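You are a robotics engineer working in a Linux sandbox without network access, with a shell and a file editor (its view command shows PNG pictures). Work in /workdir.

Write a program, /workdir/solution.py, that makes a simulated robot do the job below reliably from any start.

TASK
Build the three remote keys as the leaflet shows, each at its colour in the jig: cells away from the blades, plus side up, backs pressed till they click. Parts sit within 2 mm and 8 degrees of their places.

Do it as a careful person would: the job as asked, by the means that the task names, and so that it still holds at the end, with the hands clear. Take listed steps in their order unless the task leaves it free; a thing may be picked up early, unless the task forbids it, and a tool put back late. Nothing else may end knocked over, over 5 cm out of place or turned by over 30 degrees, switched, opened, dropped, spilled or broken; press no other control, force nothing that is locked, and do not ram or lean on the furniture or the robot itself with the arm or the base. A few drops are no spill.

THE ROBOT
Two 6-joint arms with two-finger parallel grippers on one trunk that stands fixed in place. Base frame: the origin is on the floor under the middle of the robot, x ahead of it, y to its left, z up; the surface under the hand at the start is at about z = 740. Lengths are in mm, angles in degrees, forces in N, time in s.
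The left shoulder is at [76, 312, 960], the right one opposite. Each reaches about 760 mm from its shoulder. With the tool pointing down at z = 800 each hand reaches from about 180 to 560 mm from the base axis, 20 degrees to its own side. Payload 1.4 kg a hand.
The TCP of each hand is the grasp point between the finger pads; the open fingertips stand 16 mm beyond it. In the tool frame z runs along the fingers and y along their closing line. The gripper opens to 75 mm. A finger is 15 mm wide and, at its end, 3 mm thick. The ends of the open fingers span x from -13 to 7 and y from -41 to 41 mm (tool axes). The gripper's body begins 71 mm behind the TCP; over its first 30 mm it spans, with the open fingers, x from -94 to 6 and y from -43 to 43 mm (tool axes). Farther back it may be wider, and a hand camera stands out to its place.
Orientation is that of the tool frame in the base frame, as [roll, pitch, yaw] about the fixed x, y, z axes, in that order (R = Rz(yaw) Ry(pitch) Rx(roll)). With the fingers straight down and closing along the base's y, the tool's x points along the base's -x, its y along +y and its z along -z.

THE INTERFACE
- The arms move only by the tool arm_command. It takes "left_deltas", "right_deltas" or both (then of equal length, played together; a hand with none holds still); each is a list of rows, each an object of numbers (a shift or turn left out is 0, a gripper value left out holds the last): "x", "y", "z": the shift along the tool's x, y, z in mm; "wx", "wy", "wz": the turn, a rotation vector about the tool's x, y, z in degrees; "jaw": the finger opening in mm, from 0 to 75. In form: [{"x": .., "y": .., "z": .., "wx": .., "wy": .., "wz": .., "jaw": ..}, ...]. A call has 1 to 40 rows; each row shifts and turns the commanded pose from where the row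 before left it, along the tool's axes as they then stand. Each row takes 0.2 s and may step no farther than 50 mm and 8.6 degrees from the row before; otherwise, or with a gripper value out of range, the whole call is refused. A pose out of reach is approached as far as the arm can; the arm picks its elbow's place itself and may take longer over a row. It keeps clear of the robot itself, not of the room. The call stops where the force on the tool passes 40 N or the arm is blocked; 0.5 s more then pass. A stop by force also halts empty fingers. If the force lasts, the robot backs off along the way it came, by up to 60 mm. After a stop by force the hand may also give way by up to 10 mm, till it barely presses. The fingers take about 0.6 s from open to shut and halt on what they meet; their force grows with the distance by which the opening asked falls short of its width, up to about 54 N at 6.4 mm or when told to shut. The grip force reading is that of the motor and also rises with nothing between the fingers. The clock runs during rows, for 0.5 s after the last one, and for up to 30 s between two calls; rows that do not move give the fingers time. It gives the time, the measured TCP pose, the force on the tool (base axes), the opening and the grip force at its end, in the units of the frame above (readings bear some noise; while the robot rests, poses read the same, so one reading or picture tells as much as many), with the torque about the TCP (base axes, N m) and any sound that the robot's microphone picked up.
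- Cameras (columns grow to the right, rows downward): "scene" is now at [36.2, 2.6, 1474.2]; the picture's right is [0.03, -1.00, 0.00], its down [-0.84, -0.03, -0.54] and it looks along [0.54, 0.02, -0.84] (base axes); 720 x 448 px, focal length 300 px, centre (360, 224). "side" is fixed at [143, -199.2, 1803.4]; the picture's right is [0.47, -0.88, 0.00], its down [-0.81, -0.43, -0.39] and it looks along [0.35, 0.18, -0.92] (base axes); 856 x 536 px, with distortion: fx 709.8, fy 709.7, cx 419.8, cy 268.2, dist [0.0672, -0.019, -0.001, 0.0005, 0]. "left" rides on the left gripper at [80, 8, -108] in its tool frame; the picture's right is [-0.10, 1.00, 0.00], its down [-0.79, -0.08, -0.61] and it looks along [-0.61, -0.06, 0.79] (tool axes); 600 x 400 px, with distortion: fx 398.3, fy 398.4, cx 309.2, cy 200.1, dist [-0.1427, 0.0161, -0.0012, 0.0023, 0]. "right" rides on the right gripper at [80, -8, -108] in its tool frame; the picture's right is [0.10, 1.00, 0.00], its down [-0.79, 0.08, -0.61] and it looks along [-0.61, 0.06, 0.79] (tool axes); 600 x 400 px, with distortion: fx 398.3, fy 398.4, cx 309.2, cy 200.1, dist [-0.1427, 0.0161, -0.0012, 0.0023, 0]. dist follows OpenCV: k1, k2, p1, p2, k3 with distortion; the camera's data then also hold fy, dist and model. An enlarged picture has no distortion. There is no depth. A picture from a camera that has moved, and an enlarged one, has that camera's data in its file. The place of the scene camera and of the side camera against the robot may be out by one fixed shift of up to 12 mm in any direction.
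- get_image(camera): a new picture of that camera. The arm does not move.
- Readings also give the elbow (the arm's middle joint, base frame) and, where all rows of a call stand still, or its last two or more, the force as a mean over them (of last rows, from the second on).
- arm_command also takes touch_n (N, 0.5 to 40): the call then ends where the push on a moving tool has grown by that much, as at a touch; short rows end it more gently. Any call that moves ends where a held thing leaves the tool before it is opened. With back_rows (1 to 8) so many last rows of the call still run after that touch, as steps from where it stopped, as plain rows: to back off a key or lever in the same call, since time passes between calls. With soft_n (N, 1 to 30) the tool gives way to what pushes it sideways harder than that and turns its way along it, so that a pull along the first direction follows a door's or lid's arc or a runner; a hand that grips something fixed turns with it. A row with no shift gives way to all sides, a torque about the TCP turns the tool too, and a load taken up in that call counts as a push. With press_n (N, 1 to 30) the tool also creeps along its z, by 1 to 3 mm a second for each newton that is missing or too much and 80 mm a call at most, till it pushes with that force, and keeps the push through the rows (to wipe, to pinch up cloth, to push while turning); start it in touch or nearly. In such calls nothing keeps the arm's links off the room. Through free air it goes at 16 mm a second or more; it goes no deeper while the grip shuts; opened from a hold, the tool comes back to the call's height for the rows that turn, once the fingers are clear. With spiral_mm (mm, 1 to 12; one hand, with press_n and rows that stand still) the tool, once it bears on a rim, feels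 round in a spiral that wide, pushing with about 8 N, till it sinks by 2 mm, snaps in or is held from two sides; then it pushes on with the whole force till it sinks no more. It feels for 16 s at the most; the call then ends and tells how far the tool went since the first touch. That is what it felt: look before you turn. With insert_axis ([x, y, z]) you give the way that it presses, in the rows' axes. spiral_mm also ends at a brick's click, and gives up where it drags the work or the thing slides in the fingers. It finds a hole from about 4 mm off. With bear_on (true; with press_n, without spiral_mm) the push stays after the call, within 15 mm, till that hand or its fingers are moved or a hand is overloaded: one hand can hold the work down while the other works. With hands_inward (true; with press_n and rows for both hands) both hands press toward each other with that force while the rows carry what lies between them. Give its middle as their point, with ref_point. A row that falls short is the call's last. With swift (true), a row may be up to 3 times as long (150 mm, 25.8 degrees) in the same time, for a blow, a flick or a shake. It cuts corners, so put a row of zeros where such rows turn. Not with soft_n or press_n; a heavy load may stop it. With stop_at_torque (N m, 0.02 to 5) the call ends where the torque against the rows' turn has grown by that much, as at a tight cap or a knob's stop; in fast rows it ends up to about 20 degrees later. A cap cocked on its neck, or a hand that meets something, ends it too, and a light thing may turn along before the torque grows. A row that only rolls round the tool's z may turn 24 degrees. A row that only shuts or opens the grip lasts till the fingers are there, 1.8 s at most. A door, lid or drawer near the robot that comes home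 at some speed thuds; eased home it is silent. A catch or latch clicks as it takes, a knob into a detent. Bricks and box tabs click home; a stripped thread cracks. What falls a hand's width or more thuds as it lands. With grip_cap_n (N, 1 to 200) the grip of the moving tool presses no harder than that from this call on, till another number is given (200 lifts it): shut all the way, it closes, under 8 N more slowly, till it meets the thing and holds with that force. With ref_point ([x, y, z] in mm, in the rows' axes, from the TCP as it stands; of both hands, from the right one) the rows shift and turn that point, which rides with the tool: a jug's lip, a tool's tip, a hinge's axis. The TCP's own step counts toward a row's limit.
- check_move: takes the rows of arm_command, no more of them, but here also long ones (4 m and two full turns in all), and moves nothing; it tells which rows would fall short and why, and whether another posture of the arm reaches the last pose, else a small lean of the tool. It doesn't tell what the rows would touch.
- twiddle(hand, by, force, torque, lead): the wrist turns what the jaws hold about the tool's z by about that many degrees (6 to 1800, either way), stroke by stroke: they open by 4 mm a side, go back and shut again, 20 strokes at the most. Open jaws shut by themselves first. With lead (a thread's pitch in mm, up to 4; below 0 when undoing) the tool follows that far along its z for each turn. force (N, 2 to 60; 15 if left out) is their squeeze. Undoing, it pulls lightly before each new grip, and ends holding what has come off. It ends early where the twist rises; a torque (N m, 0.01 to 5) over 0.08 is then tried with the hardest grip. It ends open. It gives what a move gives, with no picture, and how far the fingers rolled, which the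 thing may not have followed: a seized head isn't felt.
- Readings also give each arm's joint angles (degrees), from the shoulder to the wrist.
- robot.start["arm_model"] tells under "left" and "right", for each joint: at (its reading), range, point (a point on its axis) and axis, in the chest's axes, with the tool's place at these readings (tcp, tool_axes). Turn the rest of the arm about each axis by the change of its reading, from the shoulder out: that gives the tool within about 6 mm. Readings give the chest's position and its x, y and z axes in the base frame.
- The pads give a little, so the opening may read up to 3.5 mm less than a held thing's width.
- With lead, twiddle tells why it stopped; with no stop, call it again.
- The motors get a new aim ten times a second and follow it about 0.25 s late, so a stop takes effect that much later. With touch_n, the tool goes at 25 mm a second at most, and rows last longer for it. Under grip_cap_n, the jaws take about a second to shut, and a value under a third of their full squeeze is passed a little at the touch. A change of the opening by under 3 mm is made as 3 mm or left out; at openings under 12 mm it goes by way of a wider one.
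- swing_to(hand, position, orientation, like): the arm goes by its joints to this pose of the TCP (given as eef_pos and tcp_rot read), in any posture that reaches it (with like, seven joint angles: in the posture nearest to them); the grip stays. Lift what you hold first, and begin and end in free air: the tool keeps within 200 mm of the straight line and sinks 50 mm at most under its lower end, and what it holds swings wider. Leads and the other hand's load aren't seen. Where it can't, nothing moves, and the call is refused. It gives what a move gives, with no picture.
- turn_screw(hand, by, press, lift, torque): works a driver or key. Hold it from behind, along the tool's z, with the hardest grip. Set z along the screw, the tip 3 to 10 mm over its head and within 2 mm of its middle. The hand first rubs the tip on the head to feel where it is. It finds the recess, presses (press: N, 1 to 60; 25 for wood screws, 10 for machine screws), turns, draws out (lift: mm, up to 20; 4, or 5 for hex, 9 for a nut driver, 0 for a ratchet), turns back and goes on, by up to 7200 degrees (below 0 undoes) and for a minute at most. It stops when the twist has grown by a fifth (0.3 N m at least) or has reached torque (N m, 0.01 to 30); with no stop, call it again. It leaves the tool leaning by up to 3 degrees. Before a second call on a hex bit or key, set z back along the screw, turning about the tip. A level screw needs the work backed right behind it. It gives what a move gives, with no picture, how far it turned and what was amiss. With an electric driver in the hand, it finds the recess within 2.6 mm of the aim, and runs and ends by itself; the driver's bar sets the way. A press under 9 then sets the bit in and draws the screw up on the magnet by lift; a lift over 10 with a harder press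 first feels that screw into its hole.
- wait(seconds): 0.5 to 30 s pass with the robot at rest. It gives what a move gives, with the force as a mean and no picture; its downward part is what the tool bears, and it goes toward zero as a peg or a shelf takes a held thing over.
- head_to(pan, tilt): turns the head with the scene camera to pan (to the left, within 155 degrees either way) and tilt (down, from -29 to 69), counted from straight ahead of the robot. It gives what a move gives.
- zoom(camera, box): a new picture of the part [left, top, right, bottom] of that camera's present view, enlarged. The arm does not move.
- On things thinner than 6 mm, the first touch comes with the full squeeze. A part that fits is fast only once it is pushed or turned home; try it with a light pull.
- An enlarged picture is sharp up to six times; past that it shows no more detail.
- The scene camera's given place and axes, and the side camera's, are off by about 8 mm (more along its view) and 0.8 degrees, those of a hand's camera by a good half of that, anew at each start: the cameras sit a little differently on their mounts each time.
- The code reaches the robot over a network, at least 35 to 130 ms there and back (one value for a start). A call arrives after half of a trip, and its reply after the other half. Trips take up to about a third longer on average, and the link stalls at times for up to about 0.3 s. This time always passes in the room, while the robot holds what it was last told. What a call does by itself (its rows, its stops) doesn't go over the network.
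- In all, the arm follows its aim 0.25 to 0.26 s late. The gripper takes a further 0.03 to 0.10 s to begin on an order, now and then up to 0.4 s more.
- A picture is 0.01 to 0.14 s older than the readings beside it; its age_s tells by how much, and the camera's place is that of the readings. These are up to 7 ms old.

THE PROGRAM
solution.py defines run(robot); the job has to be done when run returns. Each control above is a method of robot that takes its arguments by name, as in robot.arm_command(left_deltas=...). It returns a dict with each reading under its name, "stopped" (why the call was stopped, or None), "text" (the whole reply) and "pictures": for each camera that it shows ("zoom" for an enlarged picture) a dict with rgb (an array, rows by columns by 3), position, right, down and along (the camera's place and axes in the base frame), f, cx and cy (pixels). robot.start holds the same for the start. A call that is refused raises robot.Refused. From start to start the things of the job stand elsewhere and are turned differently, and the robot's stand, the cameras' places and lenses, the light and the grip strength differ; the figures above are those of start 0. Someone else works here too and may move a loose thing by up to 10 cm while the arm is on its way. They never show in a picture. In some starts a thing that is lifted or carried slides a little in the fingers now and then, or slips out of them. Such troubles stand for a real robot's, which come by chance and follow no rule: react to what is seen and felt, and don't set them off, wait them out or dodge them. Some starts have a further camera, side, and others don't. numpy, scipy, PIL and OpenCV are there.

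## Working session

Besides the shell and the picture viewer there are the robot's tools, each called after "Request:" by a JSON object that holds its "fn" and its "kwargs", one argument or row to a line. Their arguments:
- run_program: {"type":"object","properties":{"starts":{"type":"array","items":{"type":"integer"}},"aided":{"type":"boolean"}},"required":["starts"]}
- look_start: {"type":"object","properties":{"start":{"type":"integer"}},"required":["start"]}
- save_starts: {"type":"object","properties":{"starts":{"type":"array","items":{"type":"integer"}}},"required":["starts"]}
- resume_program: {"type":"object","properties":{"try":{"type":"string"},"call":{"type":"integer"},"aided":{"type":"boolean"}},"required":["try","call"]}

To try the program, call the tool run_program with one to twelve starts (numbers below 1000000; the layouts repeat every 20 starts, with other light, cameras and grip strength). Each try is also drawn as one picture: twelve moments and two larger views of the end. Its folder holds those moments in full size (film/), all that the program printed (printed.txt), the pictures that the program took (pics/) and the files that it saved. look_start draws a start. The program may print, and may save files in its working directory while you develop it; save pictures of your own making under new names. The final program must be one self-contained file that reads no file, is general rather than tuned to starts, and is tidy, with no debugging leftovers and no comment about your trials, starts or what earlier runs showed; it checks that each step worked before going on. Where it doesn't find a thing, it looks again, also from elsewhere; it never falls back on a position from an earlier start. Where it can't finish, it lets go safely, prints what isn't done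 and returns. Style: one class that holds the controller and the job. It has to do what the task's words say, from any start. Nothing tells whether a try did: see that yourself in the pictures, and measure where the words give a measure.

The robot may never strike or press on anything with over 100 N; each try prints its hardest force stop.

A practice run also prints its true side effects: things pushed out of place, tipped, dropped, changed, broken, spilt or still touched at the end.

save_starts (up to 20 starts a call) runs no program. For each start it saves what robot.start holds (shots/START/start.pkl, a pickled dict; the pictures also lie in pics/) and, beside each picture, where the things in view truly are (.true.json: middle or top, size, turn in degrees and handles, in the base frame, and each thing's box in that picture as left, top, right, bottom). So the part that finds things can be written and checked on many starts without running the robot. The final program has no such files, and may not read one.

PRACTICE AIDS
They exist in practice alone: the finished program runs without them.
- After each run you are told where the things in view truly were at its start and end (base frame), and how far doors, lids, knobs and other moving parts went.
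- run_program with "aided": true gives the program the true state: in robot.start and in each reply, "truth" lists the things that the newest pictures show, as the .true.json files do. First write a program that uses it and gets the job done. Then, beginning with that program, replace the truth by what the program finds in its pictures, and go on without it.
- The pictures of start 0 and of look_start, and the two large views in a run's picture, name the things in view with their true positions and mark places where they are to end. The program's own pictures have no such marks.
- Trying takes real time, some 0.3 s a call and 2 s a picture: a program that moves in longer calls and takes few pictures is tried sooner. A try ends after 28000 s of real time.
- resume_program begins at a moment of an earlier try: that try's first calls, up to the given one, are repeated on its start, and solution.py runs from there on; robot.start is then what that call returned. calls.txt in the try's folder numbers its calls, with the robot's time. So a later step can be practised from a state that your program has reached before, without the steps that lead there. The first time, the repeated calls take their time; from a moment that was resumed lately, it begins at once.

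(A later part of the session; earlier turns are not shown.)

Request:
{"fn": "run_program", "kwargs": {
  "starts": [15],
  "aided": true
}}

```text
start 15: the program ran to its end; ended at 71 s after 66 calls; force stops 0; side effects: fob board is still touched; picture: runs/013_start15/film.png
truly, at the start (base frame, mm): key shell middle [453.0, 273.0, 759.0], turned -88.0 degrees; circuit board middle [447.0, -151.0, 759.0], turned -89.0 degrees; coin cell middle [554.0, 324.0, 748.0], turned -87.0 degrees; key shell middle [470.0, 206.0, 759.0], turned -95.0 degrees; circuit board middle [448.0, -215.0, 759.0], turned -89.0 degrees; coin cell middle [536.0, 264.0, 748.0], turned -96.0 degrees; key shell middle [470.0, 337.0, 759.0], turned -83.0 degrees; circuit board middle [449.0, -279.0, 759.0], turned -89.0 degrees; coin cell middle [553.0, 213.0, 757.0], turned -89.0 degrees; key back middle [493.0, -366.0, 744.0], turned -97.0 degrees; key back middle [537.0, -150.0, 754.0], turned -89.0 degrees; key back middle [538.0, -214.0, 754.0], turned -89.0 degrees
truly, at the end (base frame, mm): key shell middle [453.0, 273.0, 759.0], turned -88.0 degrees; circuit board middle [447.0, -151.0, 759.0], turned -89.0 degrees; coin cell middle [554.0, 324.0, 748.0], turned -87.0 degrees; key shell middle [484.0, 31.0, 756.0], turned -89.0 degrees; circuit board middle [448.0, -215.0, 759.0], turned -89.0 degrees; coin cell middle [536.0, 264.0, 748.0], turned -96.0 degrees; key shell middle [470.0, 337.0, 759.0], turned -83.0 degrees; circuit board middle [449.0, -279.0, 759.0], turned -89.0 degrees; coin cell middle [553.0, 213.0, 757.0], turned -89.0 degrees; key back middle [493.0, -366.0, 744.0], turned -97.0 degrees; key back middle [537.0, -150.0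, 754.0], turned -89.0 degrees; key back middle [538.0, -214.0, 754.0], turned -89.0 degrees; leaflet middle [748.0, -58.0, 873.0], turned -78.0 degrees
white');k.insert(arm,'white',turn)
             ~~~~~~~^^^^^^^^^^^^^^^^^^^^
  File "solution.py", line 1068, in fetch
    arm, turn = self.pick(part, seat)
                ~~~~~~~~~^^^^^^^^^^^^
  File "solution.py", line 1168, in f
    try: return getattr(KeyBuilder,name)(s,*a,**k)
                ~~~~~~~~~~~~~~~~~~~~~~~~^^^^^^^^^^
  File "solution.py", line 1000, in pick
    self.look(arm, part)
    ~~~~~~~~~^^^^^^^^^^^
  File "solution.py", line 1141, in look
    try: return super().look(arm,*parts,**k)
                ~~~~~~~~~~~~^^^^^^^^^^^^^^^^
  File "solution.py", line 770, in look
    raise Trouble(f"a {part.kind} is not where it was")
<run_path>.Trouble: a board is not where it was
```

```bash
cd /workdir && cut -c1-170 runs/013*/log.txt | head -90
```

```text
1  SURVEY 
11  CALIBRATE right
13  CALIBRATE left
16  PICK shell1 
16   plan 24 left turn 0 tool [456.2 205.7 774.4 0.0 -5.0 -5.8] w 38 0.0s
18   look l cam 0.93/632/2 jump 5.5 0.7 shell 0.97 [453.7 206.0 755.0 0.0 -0.0 -5.8]F
20   look l cam 0.88/566/1 jump 2.0 0.3 shell 0.94 [453.6 205.9 755.0 0.0 -0.0 -5.8]F
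22   servo 2 left [-0.4 -0.6 1.0 -0.2 -0.3 -0.1] F [-3.5 -0.2 1.5]
23   look l cam 0.88/536/1 jump 0.3 0.2 shell 0.93 [453.6 205.9 755.0 0.0 -0.0 -5.8]F
29   servo 6 left [0.5 1.0 -0.3 -0.0 -0.4 -0.1] F [-1.0 0.0 0.4]
30   look l cam 0.88/498/1 jump 1.0 0.2 shell 0.92 [453.6 205.8 755.0 0.0 -0.0 -5.8]F
32   servo 2 left [-0.7 0.9 -0.1 0.0 0.1 0.1] F [-3.9 0.8 0.9]
33   look l cam 0.88/500/1 jump 0.8 0.1 shell 0.92 [453.6 205.8 755.0 0.0 -0.0 -5.8]F
33   servo 0 left [-0.3 1.6 0.2 0.1 0.0 0.0] F [-3.9 0.8 0.9]
34   jaw 35.0 37.2 21.2
36   look l cam 0.90/473/1 jump 1.4 0.1 held 0.90 [-3.5 0.1 -19.5 1.0 4.9 -0.3] at [451.2 208.0 788.7 1.0 -0.2 -6.0]
37  INSERT left white 0
38   look l cam 0.86/316/1 jump 2.7 0.5 held 0.81 [-3.3 0.1 -19.8 1.1 4.7 -0.2] at [463.1 29.5 792.9 0.6 0.0 0.1]
40   look l cam 0.84/298/1 jump 1.2 0.3 held 0.89 [-3.4 0.1 -19.6 1.1 4.9 -0.2] at [464.0 28.2 766.7 0.4 0.3 0.1]
45   servo 5 left [-0.3 0.0 -0.6 0.1 0.0 -0.1] F [-0.3 -0.1 0.3]
46   look l cam 0.84/288/1 jump 0.5 0.1 held 0.90 [-3.4 0.1 -19.4 0.9 5.7 -0.2] at [466.7 28.1 756.2 -0.1 1.0 0.4]
46   servo 0 left [-0.7 -0.0 -0.9 -0.1 1.0 0.0] F [-0.3 -0.1 0.3]
49   servo 3 left [-0.2 0.3 0.4 -0.4 0.0 0.1] F [3.6 -3.7 -0.1]
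50   look l cam 0.76/284/1 jump 1.1 0.2 held 0.84 [-3.4 0.1 -19.5 1.1 5.6 -0.2] at [467.0 28.6 751.7 -0.1 -0.1 0.3]
51   servo 1 left [-0.2 0.5 -0.2 -0.6 0.3 0.1] F [6.3 -3.6 -1.2]
52   look l cam 0.81/283/1 jump 0.3 0.0 held 0.84 [-3.4 0.1 -19.5 1.0 5.6 -0.2] at [467.1 28.4 752.1 -0.6 0.3 0.6]
52   LET_GO left 6
53    jaw 44.0 44.2 0.2
55   look l cam 0.82/336/1 jump 1.1 0.3 shell 0.97 [466.8 28.5 752.0 0.0 0.0 0.5]F
55  PICK board3 
55   plan 43 right turn 0 tool [434.3 -280.9 774.9 0.0 -0.0 -74.6] w 24.8 0.4s
58   look r cam 0.83/302/2 jump 4.6 1.7 board 0.88 [448.9 -280.8 755.0 0.0 -0.0 0.4]F
60   look r cam 0.86/292/1 jump 0.3 0.3 board 0.79 [449.1 -280.9 755.0 0.0 -0.0 0.3]F
62   servo 2 left [-0.2 -0.1 0.0 0.1 -0.2 -0.1] F [-4.2 -0.4 1.2]
63   look r cam 0.77/287/1 jump 0.1 0.1 board 0.64 [449.2 -280.9 755.0 0.0 -0.0 0.4]F
65   servo 2 left [-0.0 -0.1 -0.4 -0.2 0.0 0.3] F [-0.4 -1.5 4.2]
66   look r cam 0.72/285/1 jump 0.1 0.1 board LOST
66   TROUBLE pick a board is not where it was
66  Traceback (most recent call last):
  File "solution.py", line 1178, in run
    try: main(k)
         ~~~~^^^
  File "solution.py", line 1184, in main
    arm,turn=k.fetch(k.parts[i],'white');k.insert(arm,'white',turn)
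             ~~~~~~~^^^^^^^^^^^^^^^^^^^^
  File "solution.py", line 1068, in fetch
    arm, turn = self.pick(part, seat)
                ~~~~~~~~~^^^^^^^^^^^^
  File "solution.py", line 1168, in f
    try: return getattr(KeyBuilder,name)(s,*a,**k)
                ~~~~~~~~~~~~~~~~~~~~~~~~^^^^^^^^^^
  File "solution.py", line 1000, in pick
    self.look(arm, part)
    ~~~~~~~~~^^^^^^^^^^^
  File "solution.py", line 1141, in look
    try: return super().look(arm,*parts,**k)
                ~~~~~~~~~~~~^^^^^^^^^^^^^^^^
  File "solution.py", line 770, in look
    raise Trouble(f"a {part.kind} is not where it was")
<run_path>.Trouble: a board is not where it was
```

```bash
cd /workdir && wc -l src/*.py dev/*.py && cat src/a_geometry.py src/b_models.py
```

```text
    98 src/a_geometry.py
   151 src/b_models.py
   208 src/c_vision.py
   209 src/d_see.py
   134 src/e_arm.py
   116 src/f_move.py
    60 src/g_plan.py
   123 src/h_job.py
    66 dev/base.py
    98 dev/calib1.py
    98 dev/calib2.py
    50 dev/calib_core.py
    81 dev/dbg.py
    25 dev/e1.py
    29 dev/e2.py
    19 dev/e3.py
    14 dev/e4.py
    16 dev/e5.py
    27 dev/e6.py
    26 dev/e7.py
    14 dev/e8.py
    25 dev/kin.py
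    18 dev/kin0.py
    22 dev/lib.py
     4 dev/m1.py
     7 dev/mk.py
     7 dev/ov.py
    15 dev/sheet.py
    17 dev/t.py
    15 dev/t1.py
    29 dev/t2.py
    19 dev/t3.py
    14 dev/t4.py
    59 dev/t5.py
    29 dev/util.py
    12 dev/x1.py
  1954 total
"""Builds three remote keys in their jig: shells, boards, cells, then backs pressed till they click.

Everything is located by fitting edge models of the parts to the pictures. The head camera gives the
layout; the hand cameras give the exact places, the hold on a part, and the error of the arm's own
readings. Units are mm, degrees and N; poses are 4x4 matrices.
"""
from types import SimpleNamespace

import cv2
import numpy as np
from numpy.linalg import inv, norm
from scipy.spatial import ConvexHull
from scipy.spatial.transform import Rotation

# ---------------------------------------------------------------- poses and the arm

MIRROR = {"right": 1, "left": -1}
JOINT_RANGE = np.array([[-148, 173], [-88, 118], [2, 175], [-88, 88], [2, 178], [-118, 118]])


def frame(x=0.0, y=0.0, z=0.0, roll=0.0, pitch=0.0, yaw=0.0):
    angles = np.radians([roll, pitch, yaw])
    (cr, cp, cy), (sr, sp, sy) = np.cos(angles), np.sin(angles)
    return np.array([[cy * cp, cy * sp * sr - sy * cr, cy * sp * cr + sy * sr, x],
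                     [sy * cp, sy * sp * sr + cy * cr, sy * sp * cr - cy * sr, y],
                     [-sp, cp * sr, cp * cr, z],
                     [0, 0, 0, 1]])


def twist(vector):
    """Pose (or poses) from a shift and a rotation vector."""
    vector = np.asarray(vector, float)
    pose = np.tile(np.eye(4), vector.shape[:-1] + (1, 1))
    pose[..., :3, :3] = Rotation.from_rotvec(vector[..., 3:], degrees=True).as_matrix()
    pose[..., :3, 3] = vector[..., :3]
    return pose


def offset(a, b):
    """Shift and rotation vector that lead from pose a to pose b, in the axes of a."""
    step = inv(a) @ b
    return np.r_[step[:3, 3], Rotation.from_matrix(step[:3, :3]).as_rotvec(degrees=True)]


def apply(pose, points):
    return points @ np.swapaxes(pose[..., :3, :3], -1, -2) + pose[..., None, :3, 3]


def heading(pose):
    return np.degrees(np.arctan2(pose[1, 0] - pose[0, 1], pose[0, 0] + pose[1, 1]))


def slope(pose):
    return np.degrees(np.arccos(np.clip(pose[2, 2], -1, 1)))


def forward(hand, q):
    """Pose of the TCP at the six joint angles q."""
    m = MIRROR[hand]
    return (frame(60, -300 * m, 960, yaw=m * q[0]) @ frame(20, pitch=q[1]) @ frame(z=264, pitch=q[2])
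            @ frame(-60, 0, 245, pitch=q[3]) @ frame(z=74, roll=m * q[4])
            @ frame(roll=-90 * m, pitch=q[5]) @ frame(44, 0, 166.3))


def inverse(hand, pose):
    """Joint angles for a pose of the TCP, or None where it is out of reach."""
    m = MIRROR[hand]
    wrist = (pose @ [-44, 0, -166.3, 1])[:3] - [60, -300 * m, 960]
    swing = np.degrees(np.arctan2(wrist[1], wrist[0]))
    local = frame(yaw=-swing) @ pose
    pitch = np.degrees(np.arctan2(local[0, 2], local[2, 2])) % 360
    side = np.degrees(np.arccos(np.clip(m * local[1, 2], -1, 1)))
    rest = frame(roll=m * side, pitch=pitch).T @ local @ frame(roll=90 * m)
    out = norm(wrist[:2]) - 20 - 74 * np.sin(np.radians(pitch))
    up = wrist[2] - 74 * np.cos(np.radians(pitch))
    upper, lower = 264, np.hypot(60, 245)
    cosine = (out ** 2 + up ** 2 - upper ** 2 - lower ** 2) / (2 * upper * lower)
    if abs(cosine) > 0.997:
        return None
    bend = np.arccos(cosine)
    shoulder = np.degrees(np.arctan2(out, up) - np.arctan2(lower * np.sin(bend), upper + lower * cosine))
    elbow = np.degrees(bend + np.arctan2(60, 245))
    q = np.array([m * swing, shoulder, elbow, pitch - shoulder - elbow, side,
                  np.degrees(np.arctan2(rest[0, 2], rest[0, 0]))])
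    return q if np.all((q > JOINT_RANGE[:, 0] + 2) & (q < JOINT_RANGE[:, 1] - 2)) else None


def jacobian(hand, q):
    """Shift and turn of the tool, in its own axes, for one degree of each joint."""
    pose = forward(hand, q)
    return np.array([offset(pose, forward(hand, q + 0.01 * e)) / 0.01 for e in np.eye(6)]).T


def pointing_down(x, y, z, yaw=0.0, tilt=0.0):
    """A tool pose; with a tilt the fingers lean forward, about their closing line."""
    return frame(x, y, z, pitch=180 - tilt, yaw=yaw)


# ---------------------------------------------------------------- shapes
# A part's frame lies in the middle of its underside, with x toward the blade. A shape is a set of
# edge samples (point, tangent, colour step, visibility rule) and a set of convex solids.

TABLE, TRAY_TOP, JIG_TOP, POST_TOP = 740.0, 746.0, 752.0, 755.0
NEST_PITCH, DOT_X, HOLDER_X, CELL_POST_X, POST_ROWS = 75.0, -52.0, -15.0, 65.8, (-64, 0, 64)
SHELL_FLOOR, SHELL_RIM, BOARD_TOP, HOLDER_RIM, CELL_TOP, BACK_LIP, BACK_TOP = 3.0, 8.0, 3.4, 7.0, 3.2, 1.8, 9.0
LEFT_POSTS = ((-54, 53.4, 21.4, 0), (CELL_POST_X, 11.7, 11.7, 5.85))  # x, length, width, corner radius
RIGHT_POSTS = ((-45, 46, 14, 0), (45, 53.4, 21.4, 0))
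COLOURS = ("red", "white", "blue")
TINT = {"red": (1, -0.5, -0.5), "blue": (-0.7, -0.3, 1), "white": (1, 1, 1), "green": (-0.4, 1, -0.6),
        "gold": (0.9, 0.3, -0.6), "black": (-0.3, -1, -0.3), "holder": (0.6, -1, 0.4),
        "jig": (1, -0.2, -0.2), "tray": (0.3, -1, -1)}
ALWAYS, FAR_SIDE, NEAR_SIDE = 0, -1, 1


def edge(point, tangent, tint, rule=ALWAYS, either=False):
    """One sample. Its tint grows toward the left of the tangent, or either way."""
    return np.r_[point, tangent / norm(tangent), TINT[tint] / norm(TINT[tint]), rule, either]


def outline(length, width, radius, z, tint, at=(0, 0), rule=ALWAYS, hole=False, either=False, step=3.5):
    """Samples round a level rectangle with rounded corners."""
    samples = []
    for k, (a, b) in enumerate(((length, width), (width, length)) * 2):
        side = frame(*at, z, yaw=90 * k)
        straight, bends = int((b - 2 * radius) / step), int(np.ceil(1.57 * radius / step))
        spots = [frame(a / 2, (b - 2 * radius) * ((i + 0.5) / straight - 0.5)) for i in range(straight)]
        spots += [frame(a / 2 - radius, b / 2 - radius, yaw=90 * (i + 0.5) / bends) @ frame(radius)
                  for i in range(bends)]
        for spot in spots:
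            spot = side @ spot
            samples.append(edge(spot[:3, 3], spot[:3, 1] * (-1 if hole else 1), tint, rule, either))
    return samples


def circle(radius, z, tint, **options):
    return outline(2 * radius, 2 * radius, radius, z, tint, **{"step": 2.5, **options})


def prism(length, width, radius, bottom, top, at=(0, 0), yaw=0.0):
    """The ten bounding planes of an upright block with rounded corners."""
    angle = np.radians(np.arange(0, 360, 45))
    c, s = np.cos(angle), np.sin(angle)
    reach = (length / 2 - radius) * abs(c) + (width / 2 - radius) * abs(s) + radius
    planes = np.r_[np.c_[c, s, 0 * c, -reach], [[0, 0, 1, -top], [0, 0, -1, bottom]]]
    return planes @ inv(frame(*at, yaw=yaw))


def shape(edges, solids, size=None):
    return SimpleNamespace(edges=np.array(edges), solids=np.array(solids), size=size)


def plate(length, width, thickness, tint, x=0.0):
    edges = outline(length, width, 0, -0.5, tint, (x, 0), FAR_SIDE, step=9)
    for a in (1, -1):
        for b in (1, -1):
            edges += circle(3.5, 1.1, "white", at=(x + a * (length / 2 - 6.4), b * (width / 2 - 6.4)), step=3)
    return edges, [prism(length, width, 0, -thickness, -0.5, (x, 0))]


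def jig_shape(colours):
    edges, solids = plate(141, 235, JIG_TOP - TABLE, "jig", 7)
    for y, colour in zip((NEST_PITCH, 0, -NEST_PITCH), colours):
        edges += circle(8, 0, colour or "white", at=(DOT_X, y), either=not colour)
        bars = [(15.4, 3.8, a * 26.3, b * 22.1) for a in (1, -1) for b in (1, -1)]
        bars += [(3.8, 15.2, 37.1, 16.3), (3.8, 15.2, 37.1, -16.3), (3.8, 47.9, -37.1, 0)]
        for length, width, a, b in bars:
            edges += outline(length, width, 0, 3.1, "white", (a, y + b), step=5)
            solids.append(prism(length, width, 0, 0, 3.1, (a, y + b)))
    return shape(edges, solids)


def tray_shape(posts):
    edges, solids = plate(189, 189, TRAY_TOP - TABLE, "tray")
    solids += [prism(length, width, radius, 0, POST_TOP - TRAY_TOP, (x, y))
               for x, length, width, radius in posts for y in POST_ROWS]
    return shape(edges, solids)


def shell_shape(colour):
    edges = (outline(68.2, 38.2, 7.4, SHELL_RIM, colour, rule=FAR_SIDE)
             + outline(68.2, 38.2, 7.4, 0.9, colour, rule=NEAR_SIDE)
             + outline(68.2, 38.2, 7.4, SHELL_RIM, "white", rule=NEAR_SIDE)
             + outline(61.9, 31.9, 4.3, SHELL_RIM, "white", hole=True)
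             + outline(38.3, 8.2, 0, 5.2, "white", (54.9, 0), either=True, step=9))
    for x in (-16, 0, 16):
        edges += outline(10.5, 18.5, 0, SHELL_FLOOR, colour, (x, 0), hole=True, step=5)
    solids = [prism(68, 38, 7.4, 0.9, SHELL_FLOOR - 0.2), prism(40, 8, 0, 3, 5.2, (54, 0))]
    for sign in (1, -1):
        solids += [prism(58, 3, 0, 1, SHELL_RIM, (0, 17.5 * sign)), prism(3, 28, 0, 1, SHELL_RIM, (32.5 * sign, 0))]
    return shape(edges, solids, (68, 38, 7.4, SHELL_RIM))


def board_shape():
    at = (HOLDER_X, 0)
    edges = (outline(60.6, 30.6, 4.4, BOARD_TOP, "green", rule=FAR_SIDE)
             + outline(60.6, 30.6, 4.4, 2.2, "green", rule=NEAR_SIDE)
             + circle(5.67, BOARD_TOP, "gold", at=(-14, 0), step=2)
             + outline(1.8, 21.7, 0, BOARD_TOP, "gold", (26, 0))
             + outline(10, 10, 0, 4.6, "holder", (16, 0), FAR_SIDE)
             + outline(10, 10, 0, BOARD_TOP, "holder", (16, 0), NEAR_SIDE))
    for radius, hole in ((12.4, False), (10.5, True)):
        edges += circle(radius, HOLDER_RIM, "holder", at=at, rule=FAR_SIDE, hole=hole, step=3.5)
        edges += circle(radius, BOARD_TOP, "holder", at=at, rule=NEAR_SIDE, hole=hole, step=3.5)
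    solids = [prism(60.6, 30.6, 4.4, 2.2, BOARD_TOP)]
    for yaw in range(0, 360, 45):
        solids.append(prism(1.9, 8, 0, 2.2, HOLDER_RIM, (frame(*at, yaw=yaw) @ frame(11.4))[:2, 3], yaw))
    return shape(edges, solids, (60.6, 30.6, 4.4, HOLDER_RIM))


def cell_shape():
    return shape(circle(10, CELL_TOP, "white", step=1.6), [prism(19, 19, 9.5, 0, CELL_TOP)], (20, 20, 10, CELL_TOP))


def back_shape(colour):
    edges = (outline(68.2, 38.15, 7.4, BACK_TOP - 1, colour, rule=FAR_SIDE)
             + outline(68.2, 38.15, 7.4, BACK_LIP, colour, rule=NEAR_SIDE)
             + outline(68.2, 38.15, 7.4, BACK_TOP - 1, "white", rule=NEAR_SIDE))
    return shape(edges, [prism(68, 38, 7.4, BACK_LIP, BACK_TOP - 1)], (68, 38, 7.4, BACK_TOP))


def hull(corners):
    """The bounding planes of some points, repeated to a common number."""
    return np.resize(np.unique(ConvexHull(corners).equations.round(6), axis=0), (10, 4))


FINGER_OUTLINE = np.array([[-30.3, 0.87, -12], [-17.35, 0, 2], [-5.2, 0.05, 16], [5.2, 0.1, 16],
                           [5.8, 2.7, 16.2], [5.9, 7.53, -11.4], [6.3, 19.25, -40]])
FINGER_SECTIONS = ((16, -5.2, 2.7), (-11.4, -30, 7.6), (-66, -72, 31))  # z, rear x, thickness


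def gripper_shape(opening):
    """Both fingers and the gripper's body, in the tool's frame."""
    edges, solids = [], [prism(104, 150, 0, -101, -61, (-42, 0))]
    for sign in (1, -1):
        for piece in (FINGER_SECTIONS[:2], FINGER_SECTIONS[1:]):
            solids.append(hull([(x, sign * (opening / 2 + y), z) for z, rear, thickness in piece
                                for x in (5.8, rear) for y in (0, thickness)]))
        line = (FINGER_OUTLINE + [0, opening / 2, 0]) * [1, sign, 1]
        for a, b in zip(line, line[1:]):
            edges += [edge(a + t * (b - a), (a - b) * sign, "black") for t in np.linspace(0.2, 0.8, 5)]
    return shape(edges, solids)


def depth_inside(thing, points):
    """How deep each point lies in the thing's solids; below 0 it is outside by about that much."""
    local = np.c_[apply(inv(thing.pose), points), np.ones(len(points))]
    return -(thing.shape.solids @ local.T).max(1).min(0)
```

```bash
cd /workdir && cat src/c_vision.py src/d_see.py
```

```text
# ---------------------------------------------------------------- fitting shapes to pictures

def camera_pose(picture):
    u, _, v = np.linalg.svd(np.array([picture["right"], picture["down"], picture["along"]]).T)
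    pose = frame(*picture["position"])
    pose[:3, :3] = u @ v
    return pose


def make_view(picture, camera):
    image = cv2.GaussianBlur(np.asarray(picture["rgb"], np.float32), (0, 0), 0.7)
    return SimpleNamespace(image=image, camera=camera, gradients={}, dist=picture.get("dist"),
                           focal=np.float32([picture["f"], picture.get("fy", picture["f"])]),
                           centre=np.float32([picture["cx"], picture["cy"]]) - 0.5,
                           size=np.array(image.shape[1::-1]))


def project(view, points):
    """Pixels of points that are given in the camera's frame."""
    flat = np.clip(points[..., :2] / np.maximum(points[..., 2:], 1), -1.3, 1.3)
    if view.dist is not None:
        k1, k2, p1, p2, k3 = view.dist
        x, y = flat[..., 0], flat[..., 1]
        r = x * x + y * y
        radial = 1 + r * (k1 + r * (k2 + r * k3))
        flat = np.stack([x * radial + 2 * p1 * x * y + p2 * (r + 2 * x * x),
                         y * radial + 2 * p2 * x * y + p1 * (r + 2 * y * y)], -1)
    return flat * view.focal + view.centre


def project_edges(view, pose, edges):
    """Pixels and outward normals of the samples, at a pose (or poses) in the camera's frame."""
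    pixels = project(view, apply(pose, edges[:, :3]))
    along = project(view, apply(pose, edges[:, :3] + edges[:, 3:6])) - pixels
    along /= np.sqrt(along[..., :1] ** 2 + along[..., 1:] ** 2) + 1e-6
    return pixels, np.stack([-along[..., 1], along[..., 0]], -1)


def sample(view, pixels):
    pixels = pixels.astype(np.float32)
    return cv2.remap(view.image, pixels[..., 0], pixels[..., 1], cv2.INTER_LINEAR, borderMode=cv2.BORDER_REPLICATE)


def facing(edges, eye):
    """Which samples their rule lets be seen from the eye (or eyes), given in the shape's frame."""
    ray = eye[..., None, :] - edges[:, :3]
    cosine = (ray[..., 0] * edges[:, 4] - ray[..., 1] * edges[:, 3]) / norm(ray, axis=-1)
    return (edges[:, 9] == ALWAYS) | (edges[:, 9] * cosine > 0)


def openness(view, pose):
    """Cosine of the angle between a pose's z and the line to the camera."""
    ray = view.camera[:3, 3] - pose[..., :3, 3]
    return (ray * pose[..., :3, 2]).sum(-1) / norm(ray, axis=-1)


def hides(thing, eye, points, margin):
    """Which points the thing, grown by the margin, hides from the eye."""
    back = inv(thing.pose)
    a = (thing.shape.solids @ (back @ np.r_[eye, 1]) - margin)[..., None].astype(np.float32)
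    b = (thing.shape.solids @ np.c_[apply(back, points), np.ones(len(points))].T - margin).astype(np.float32)
    t = a / np.where(a == b, np.float32(1e-6), a - b)
    enter, leave = np.where(a >= b, t, 0).max(1), np.where(a < b, t, 1).min(1)
    return (np.maximum(enter, 0) < np.minimum(leave, 1)).any(0)


def seen_edges(view, thing, others):
    """The samples of a thing that should show in the view."""
    eye, edges = view.camera[:3, 3], thing.shape.edges
    pixels = project(view, apply(inv(view.camera) @ thing.pose, edges[:, :3]))
    edges = edges[facing(edges, (inv(thing.pose) @ view.camera)[:3, 3])
                  & np.all((pixels > 3) & (pixels < view.size - 4), 1)]
    for other in others:
        if len(edges) and other is not thing:
            edges = edges[~hides(other, eye, apply(thing.pose, edges[:, :3]), 0.1)]
    return edges[~hides(thing, eye, apply(thing.pose, edges[:, :3]), -0.7)]


def edge_gaps(view, pixels, normals, edges, reach):
    """Way in pixels from each sample to the picture's best edge along its normal, and that edge's step."""
    ways = np.arange(-reach - 1, reach + 1.01, 0.5)
    line = pixels[:, None] + ways[:, None] * normals[:, None]
    along = (normals[:, ::-1] * [1, -1])[:, None]
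    colours = np.mean([sample(view, line + k * along) for k in (-1.5, 0, 1.5)], 0)
    values = (colours * edges[:, None, 6:9]).sum(2)
    steps, ways = values[:, :-2] - values[:, 2:], ways[1:-1]
    steps = np.where(edges[:, 10:] > 0, abs(steps), steps)
    before, peak, after = steps[:, :-2], steps[:, 1:-1], steps[:, 2:]
    merit = np.where((peak >= before) & (peak >= after), np.sqrt(np.maximum(peak - 2, 0)), 0)
    merit *= np.exp(-0.7 * (ways[1:-1] / reach) ** 2)
    best = np.arange(len(pixels)), merit.argmax(1)
    bend = np.minimum(before[best] - 2 * peak[best] + after[best], -1e-6)
    gaps = ways[1:-1][best[1]] + 0.25 * np.clip((before[best] - after[best]) / bend, -1, 1)
    return gaps, np.where(merit[best] > 0, peak[best], 0)


def agreement(view, thing, others, tolerance=0.8):
    """Share of the thing's samples that lie on an edge of the picture, and how many are in sight."""
    edges = seen_edges(view, thing, others)
    if len(edges) < 10:
        return 0.0, len(edges)
    gaps, steps = edge_gaps(view, *project_edges(view, inv(view.camera) @ thing.pose, edges), edges, 2)
    return float(np.mean(np.minimum(steps / 4, 1) / (1 + (gaps / tolerance) ** 4))), len(edges)


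def refine(view, things, spreads, others, anchor=None, camera_spread=None, reaches=(6, 4, 3, 2, 2)):
    """Moves the things, and the camera about the anchor pose, onto the picture's edges.

    A spread is a square root of the covariance that is allowed. Returns the information that the
    picture gave about the anchor.
    """
    anchor = view.camera if anchor is None else anchor
    mount = inv(anchor) @ view.camera
    roots = [np.zeros((6, 6)) if camera_spread is None else camera_spread] + [np.diag(s) for s in spreads]
    starts, state = [thing.pose for thing in things], np.zeros((len(roots), 6))

    def rates(slopes, points, pose):
        local = slopes @ pose[:3, :3]
        return np.c_[local, np.radians(np.cross(apply(inv(pose), points), local))]

    for turn, reach in enumerate(reaches):
        if turn in (0, 2):
            seen = [seen_edges(view, thing, others) for thing in things]
        rows, gaps, trust = [np.zeros((0, state.size))], [[]], [[]]
        for i, (thing, edges) in enumerate(zip(things, seen), 1):
            if len(edges):
                pose = inv(view.camera) @ thing.pose
                points, (pixels, normals) = apply(pose, edges[:, :3]), project_edges(view, pose, edges)
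                slopes = np.stack([((project(view, points + 0.1 * e) - pixels) * normals).sum(1) / 0.1
                                   for e in np.eye(3)], 1)
                block = np.zeros((len(edges), state.size))
                block[:, :6] = -rates(slopes, points, inv(mount)) @ roots[0]
                block[:, 6 * i:6 * i + 6] = rates(slopes, points, pose) @ roots[i]
                gap, step = edge_gaps(view, pixels, normals, edges, reach)
                rows.append(block)
                gaps.append(gap)
                trust.append(np.minimum(step / 10, 1))
        rows, gaps, trust = np.concatenate(rows), np.concatenate(gaps), np.concatenate(trust)
        change = np.zeros(state.size)
        for scale in (0.6 * reach, 0.35 * reach, 0.2 * reach):
            weighted = rows.T * (trust / (1 + ((gaps - rows @ change) / scale) ** 2))
            normal = weighted @ rows + np.eye(state.size)
            change = np.linalg.solve(normal, weighted @ gaps - state.ravel())
        state += change.reshape(-1, 6)
        view.camera = anchor @ twist(roots[0] @ state[0]) @ mount
        for thing, start, root, value in zip(things, starts, roots[1:], state[1:]):
            thing.pose = start @ twist(root @ value)
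    unit = np.linalg.pinv(roots[0])
    return unit.T @ (inv(inv(normal)[:6, :6]) - np.eye(6)) @ unit


def gradient_map(view, level):
    """Colour gradients of the picture, made smaller by the given factor."""
    if level not in view.gradients:
        image = cv2.resize(view.image, None, fx=1 / level, fy=1 / level, interpolation=cv2.INTER_AREA)
        image = cv2.GaussianBlur(image, (0, 0), 1.0)
        pair = np.stack([cv2.Sobel(image, -1, 1, 0), cv2.Sobel(image, -1, 0, 1)], 2) / 8
        view.gradients[level] = np.pad(pair, ((1, 1), (1, 1), (0, 0), (0, 0)))
    return view.gradients[level]


def best_guesses(view, edges, poses, level, count, samples=60):
    """Indices of the few different poses (in the camera's frame) at which the edges match best."""
    edges = edges[np.unique(np.linspace(0, len(edges) - 1, samples).astype(int))].astype(np.float32)
    gradients, scores = gradient_map(view, level), []
    for batch in np.array_split(poses.astype(np.float32), len(poses) // 1000 + 1):
        pixels, normals = project_edges(view, batch, edges)
        cells = np.clip((pixels + 0.5) / level + 1, 0, np.array(gradients.shape[1::-1]) - 1).astype(int)
        rise = np.einsum("nmdc,mc->nmd", gradients[cells[..., 1], cells[..., 0]], edges[:, 6:9])
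        match = -(rise * normals).sum(2) / np.sqrt((rise ** 2).sum(2) + 4)
        match = np.where(edges[:, 10] > 0, abs(match), np.maximum(match, -0.5)) ** 3
        shown = facing(edges, inv(batch)[:, :3, 3])
        scores.append((match * shown).sum(1) / np.maximum(shown.sum(1), 1))
    order = np.argsort(-np.concatenate(scores))[:40 * count]
    pixels, chosen = project(view, apply(poses[order], edges[:, :3])), []
    for i in range(len(order)):
        if len(chosen) < count and all(abs(pixels[i] - pixels[k]).max() > 2 * level for k in chosen):
            chosen.append(i)
    return order[chosen]


def match(view, thing, others, poses, spread, level, count=5, merit=None):
    """Puts the thing at the best fit that begins at one of the poses, and returns its agreement."""
    results = []
    for i in best_guesses(view, thing.shape.edges, inv(view.camera) @ poses, level, count):
        thing.pose = poses[i]
        refine(view, [thing], [spread], others, reaches=(3 * level, 2 * level, level + 2, 3, 2, 2))
        share = agreement(view, thing, others)[0]
        results.append((share + (merit(thing) if merit else 0), share, thing.pose))
    _, share, thing.pose = max(results, key=lambda result: result[0])
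    return share


def blobs(view, tint, size, count):
    """Places on the work top where a patch of about that size stands out most by the tint."""
    x, y = np.meshgrid(np.arange(240, 840, 2.0), np.arange(-720, 620, 2.0))
    pixels = project(view, apply(inv(view.camera), np.stack([x, y, 0 * x + POST_TOP], -1)))
    inside = np.all((pixels > 0) & (pixels < view.size - 1), -1).astype(np.float32)
    values = sample(view, pixels) @ np.float32(TINT[tint] / norm(TINT[tint]))

    def mean(width):
        return cv2.GaussianBlur(values * inside, (0, 0), width) / (cv2.GaussianBlur(inside, (0, 0), width) + 1e-6)

    contrast = (mean(size / 6) - mean(size / 2.5)) * inside
    peaks = (contrast == cv2.dilate(contrast, np.ones((9, 9)))) & (contrast > 2)
    return np.c_[x[peaks], y[peaks]][np.argsort(-contrast[peaks])[:count]]


# ---------------------------------------------------------------- the controller and the job

FIXED = np.zeros(6)
FLAT = np.array([2, 2, 0.05, 0.05, 0.05, 3])
FREE = np.array([4, 4, 4, 10, 10, 8])
LEANING = np.array([0.7, 0.7, 0.3, 2, 2, 0.01])
HELD = np.array([1, 1, 1, 3, 3, 3])
GOOD_MATCH = 0.6
TIP = np.array([0, 0, 16, 1])
BIAS_SIZES = np.r_[0.7, 1, 1, 2, 2, 2,  # zero points of the joints
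                   12, 12, 3, 0.3, 0.3, 1,  # the head camera's idea of the room
                   3, 3, 3, 2, 2, 2,  # the wrist
                   1, 1, 1, 0.4, 0.4, 0.4,  # play, which changes as the arm moves
                   1, 1, 1]  # sag of the three pitching joints
JOINT_STIFFNESS = np.array([80, 80, 80, 10, 10, 10])  # N m / rad
JOINT_LAG = np.array([[-0.17, -1.3, -0.3, -0.6, -0.4, -0.35],  # by how much a joint stops short, going either way
                      [0.19, 0.7, 0.5, 0.3, 0.42, 0.3]])
JOINT_STEP = np.array([0.06, 0.5, 0.3, 0.25, 0.4, 0.3])  # the least that a joint slips
CARRY_HEIGHT = 795.0
GRIPS = {  # where a part is gripped: x, top and depth of the wall, and its width for each turn of the hand
    "shell": (3, SHELL_RIM, 5.0, {0: 38, 180: 38}),
    "board": (HOLDER_X, HOLDER_RIM, 3.1, dict.fromkeys(range(0, 360, 15), 24.8)),
    "cell": (0, CELL_TOP, 3.0, dict.fromkeys(range(0, 360, 10), 20)),
    "back": (0, BACK_TOP - 1, 4.5, {0: 38, 180: 38, 90: 68, 270: 68})}


def above(tool, height=CARRY_HEIGHT):
    """The pose drawn up and back till the fingertips are at that height."""
    way = [0, 0, 0.4] - tool[:3, 2]
    return frame(*way * max(height - (tool @ TIP)[2], 0) / way[2]) @ tool


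class Trouble(Exception):
    pass


class KeyBuilder:
    def __init__(self, robot):
        self.robot, self.reading = robot, robot.start
        self.rng = np.random.default_rng(0)
        self.head = self.jig = None
        self.fixtures = []
        self.parts = [SimpleNamespace(kind=kind, tint=tint, shape=form, pose=None, spread=FREE, nest=None)
                      for kind, tint, form in [("shell", c, shell_shape(c)) for c in COLOURS]
                      + [("board", "green", board_shape())] * 3 + [("back", c, back_shape(c)) for c in COLOURS]
                      + [("cell", "white", cell_shape())] * 3]
        self.arms = {hand: self.new_arm(hand) for hand in MIRROR}

    # ------------------------------------------------------------ finding things

    def things(self):
        return self.fixtures + [part for part in self.parts if part.pose is not None]

    def head_view(self):
        """The whole work top, put together from eight enlarged pictures of the head camera."""
        whole = self.robot.start["pictures"]["scene"]
        height, width = whole["rgb"].shape[:2]
        w, h = np.array([width, height]) * whole["f"] / 1800
        rows = []
        for j in (-1, 0):
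            rows.append([])
            for i in (-2, -1, 0, 1):
                left, top = whole["cx"] + i * w, whole["cy"] + j * h
                box = [float(side) for side in (left, top, left + w, top + h)]
                tile = self.robot.zoom(camera="scene", box=box)["pictures"]["zoom"]
                k = 1800 / tile["f"]
                warp = np.array([[k, 0, -i * width - k * tile["cx"]], [0, k, -j * height - k * tile["cy"]]])
                rows[-1].append(cv2.warpAffine(np.float32(tile["rgb"]), warp, (width, height),
                                               borderMode=cv2.BORDER_REPLICATE))
        picture = {"rgb": np.vstack([np.hstack(row) for row in rows]), "f": 1800, "cx": 2 * width, "cy": height}
        return make_view(picture, camera_pose(tile) if self.head is None else self.head)

    def find_fixtures(self, view):
        """Finds the jig and the trays, reads the nests' colours, and trues the head camera up on them."""
        self.fixtures = []
        middle = 0
        for form, z, side in ((jig_shape([None] * 3), JIG_TOP, 0),
                              (tray_shape(LEFT_POSTS), TRAY_TOP, 1),
                              (tray_shape(RIGHT_POSTS), TRAY_TOP, -1)):
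            fixture = SimpleNamespace(shape=form, pose=None, spread=FIXED)
            span = np.array([160, 120 if side else 260, 0, 0, 0, 16])
            draws = self.rng.uniform(-span, span, (30000, 6)) + [520, middle + 320 * side, z, 0, 0, 0]
            rough = draws[best_guesses(view, form.edges[:100], inv(view.camera) @ twist(draws), 12, 8)]
            draws = np.repeat(rough, 500, 0) + self.rng.normal(size=(4000, 6)) * [5, 5, 0, 0, 0, 2]
            if match(view, fixture, [], twist(draws), np.array([10, 10, 12, 1, 1, 4]), 5, 4) < 0.45:
                return False
            self.fixtures.append(fixture)
            middle = self.fixtures[0].pose[1, 3]
        corners = np.array([[x, y, 0] for x in (-80, 80) for y in (-80, 80)])
        ground = np.vstack([apply(f.pose, corners + [0, 0, TABLE - z])
                            for f, z in zip(self.fixtures, (JIG_TOP, TRAY_TOP, TRAY_TOP))])
        centre = ground.mean(0)
        rise = np.degrees(np.linalg.lstsq((ground - centre)[:, :2], (ground - centre)[:, 2], rcond=None)[0])
        level = frame(*centre[:2], TABLE, roll=-rise[1], pitch=rise[0]) @ frame(*-centre)
        view.camera = level @ view.camera
        for fixture, z in zip(self.fixtures, (JIG_TOP, TRAY_TOP, TRAY_TOP)):
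            fixture.pose = frame(*(level @ fixture.pose)[:2, 3], z, yaw=heading(fixture.pose))
        self.jig = self.fixtures[0]
        rows = (NEST_PITCH, 0, -NEST_PITCH)
        dots = apply(inv(view.camera) @ self.jig.pose, np.array([[DOT_X, y, 0] for y in rows]))
        blueness = sample(view, project(view, dots)[None])[0] @ [-1, 0, 1]
        colours = [COLOURS[rank] for rank in np.argsort(np.argsort(blueness))]
        self.jig.shape = jig_shape(colours)
        refine(view, self.fixtures, [FLAT * [1, 1, 0, 0, 0, 1]] * 3, self.fixtures,
               camera_spread=np.diag([5, 5, 5, 0.5, 0.5, 0.1]))
        self.head = view.camera
        self.nests = {colour: self.jig.pose @ frame(y=y) for colour, y in zip(colours, rows)}
        return True

    def ground(self, x, y):
        """Height of the table, or of the fixture on it, at a place."""
        for z in (POST_TOP, JIG_TOP, TRAY_TOP):
            if any(depth_inside(fixture, np.array([[x, y, z - 1]]))[0] > 0 for fixture in self.fixtures):
                return z
        return TABLE

    def lay_flat(self, view, part, others, share):
        """Takes the part as lying flat on the table or a fixture if the picture agrees with that."""
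        free, eye = part.pose, view.camera[:3, 3]
        top = (free @ [0, 0, part.shape.size[3], 1])[:3]
        for level in (POST_TOP, JIG_TOP, TRAY_TOP, TABLE):
            z = level - (6 if (part.kind, level) == ("back", POST_TOP) else 0)
            x, y, _ = eye + (top - eye) * (z + part.shape.size[3] - eye[2]) / (top[2] - eye[2])
            if self.ground(x, y) == level:
                part.pose = frame(x, y, z, yaw=heading(free))
                refine(view, [part], [FLAT], others, reaches=(3, 2, 2))
                flat_share = agreement(view, part, others)[0]
                if flat_share > share - 0.08:
                    part.spread = FLAT
                    return flat_share
        part.pose, part.spread = free, FREE
        return share

    def guesses(self, view, part, centre, shift, n):
        """Poses in which the part might lie, with its top near the centre."""
        lean = self.rng.uniform(0, 1, n) ** 2 * (65 if part.kind == "cell" else 25)
        way = self.rng.uniform(0, 2 * np.pi, n)
        tops = centre + self.rng.normal(size=(n, 3)) * [shift, shift, 0]
        turns = np.outer(self.rng.uniform(-180, 180, n), np.eye(6)[5])
        poses = twist(np.c_[tops, lean * np.cos(way), lean * np.sin(way), 0 * way]) @ twist(turns)
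        return poses[openness(view, poses) > 0.25] @ frame(z=-part.shape.size[3])

    def lean_on_post(self, view, cell, others, post):
        """Fits a cell that has slid off the post and leans against it."""
        poses = np.array([post @ frame(yaw=yaw) @ frame(5.85 + 9 / np.tan(np.radians(lean)), pitch=lean) @ frame(-10)
                          for yaw in range(0, 360, 6) for lean in range(27, 66, 3)])
        cell.spread = LEANING
        return match(view, cell, others, poses[openness(view, poses) > 0.15], LEANING, 2, 4)

    def find(self, view, part, others, near=None, reach=np.inf):
        """Searches the view for the part, and puts it at the best match if that is good enough."""
        small = part.kind == "cell"
        others = [other for other in others if other is not part]
        rivals = [other for other in others if hasattr(other, "tint") and (small or other.tint == part.tint)]
        eye, trial = view.camera[:3, 3], SimpleNamespace(**vars(part))
        spots = [] if near is None else [(near, None)]
        if small:
            posts = [self.fixtures[1].pose @ frame(CELL_POST_X, y) for y in POST_ROWS]
            spots += [(post[:3, 3], post) for post in posts]
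        count = 40 if small else 12 if part.tint == "white" else 6
        spots += [(np.r_[spot, POST_TOP], None) for spot in blobs(view, part.tint, 20 if small else 50, count)]

        def taken(point):
            return any(hides(rival, eye, [2 * point - eye], 1)[0] for rival in rivals)

        best = 0
        for centre, post in spots:
            if best > 0.9 or (near is not None and norm(centre - near) > reach) or (post is None and taken(centre)):
                continue
            if post is None:
                level = int(np.clip(view.focal[0] / norm(centre - eye) * (1 if small else 2), 2, 5))
                poses = self.guesses(view, part, centre, 2.5 if small else 4, 1500 if small else 5000)
                share = match(view, trial, others, poses, FREE, level, 3, lambda thing: -slope(thing.pose) / 500)
                share = self.lay_flat(view, trial, others, share) if share > 0.5 else 0
                share -= 0.25 * (small and trial.spread is FREE)
            else:
                share = self.lean_on_post(view, trial, others, post) * 0.9
            top = (trial.pose @ [0, 0, part.shape.size[3], 1])[:3]
            if (share > max(best, GOOD_MATCH - 0.15 * (post is not None)) and not taken(top)
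                    and TABLE - 10 < top[2] < TABLE + 45
                    and agreement(view, trial, others)[1] > 0.25 * len(part.shape.edges)):
                best, part.pose, part.spread = share, trial.pose, trial.spread
        return best

    def track(self, view, part, others):
        """Fits the part where it was last seen, or searches round there. Tells whether it was found."""
        others = [other for other in others if other is not part]
        trial = SimpleNamespace(**vars(part))
        refine(view, [trial], [trial.spread], others)
        share = agreement(view, trial, others)[0]
        if share > 0.65:
            if trial.spread is FREE:
                self.lay_flat(view, trial, others, share)
            part.pose, part.spread = trial.pose, trial.spread
            return True
        return self.find(view, part, others, (part.pose @ [0, 0, part.shape.size[3], 1])[:3], 30) > 0

    def survey(self, lost):
        """Looks for the given parts with the head camera, both arms being out of its way."""
        for arm in self.arms.values():
            self.park(arm)
        for part in lost:
            part.pose = None
        view = self.head_view()
        if self.jig is None and not self.find_fixtures(view):
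            raise Trouble("the jig and the trays are not in sight")
        for part in lost:
            self.find(view, part, self.things())
```

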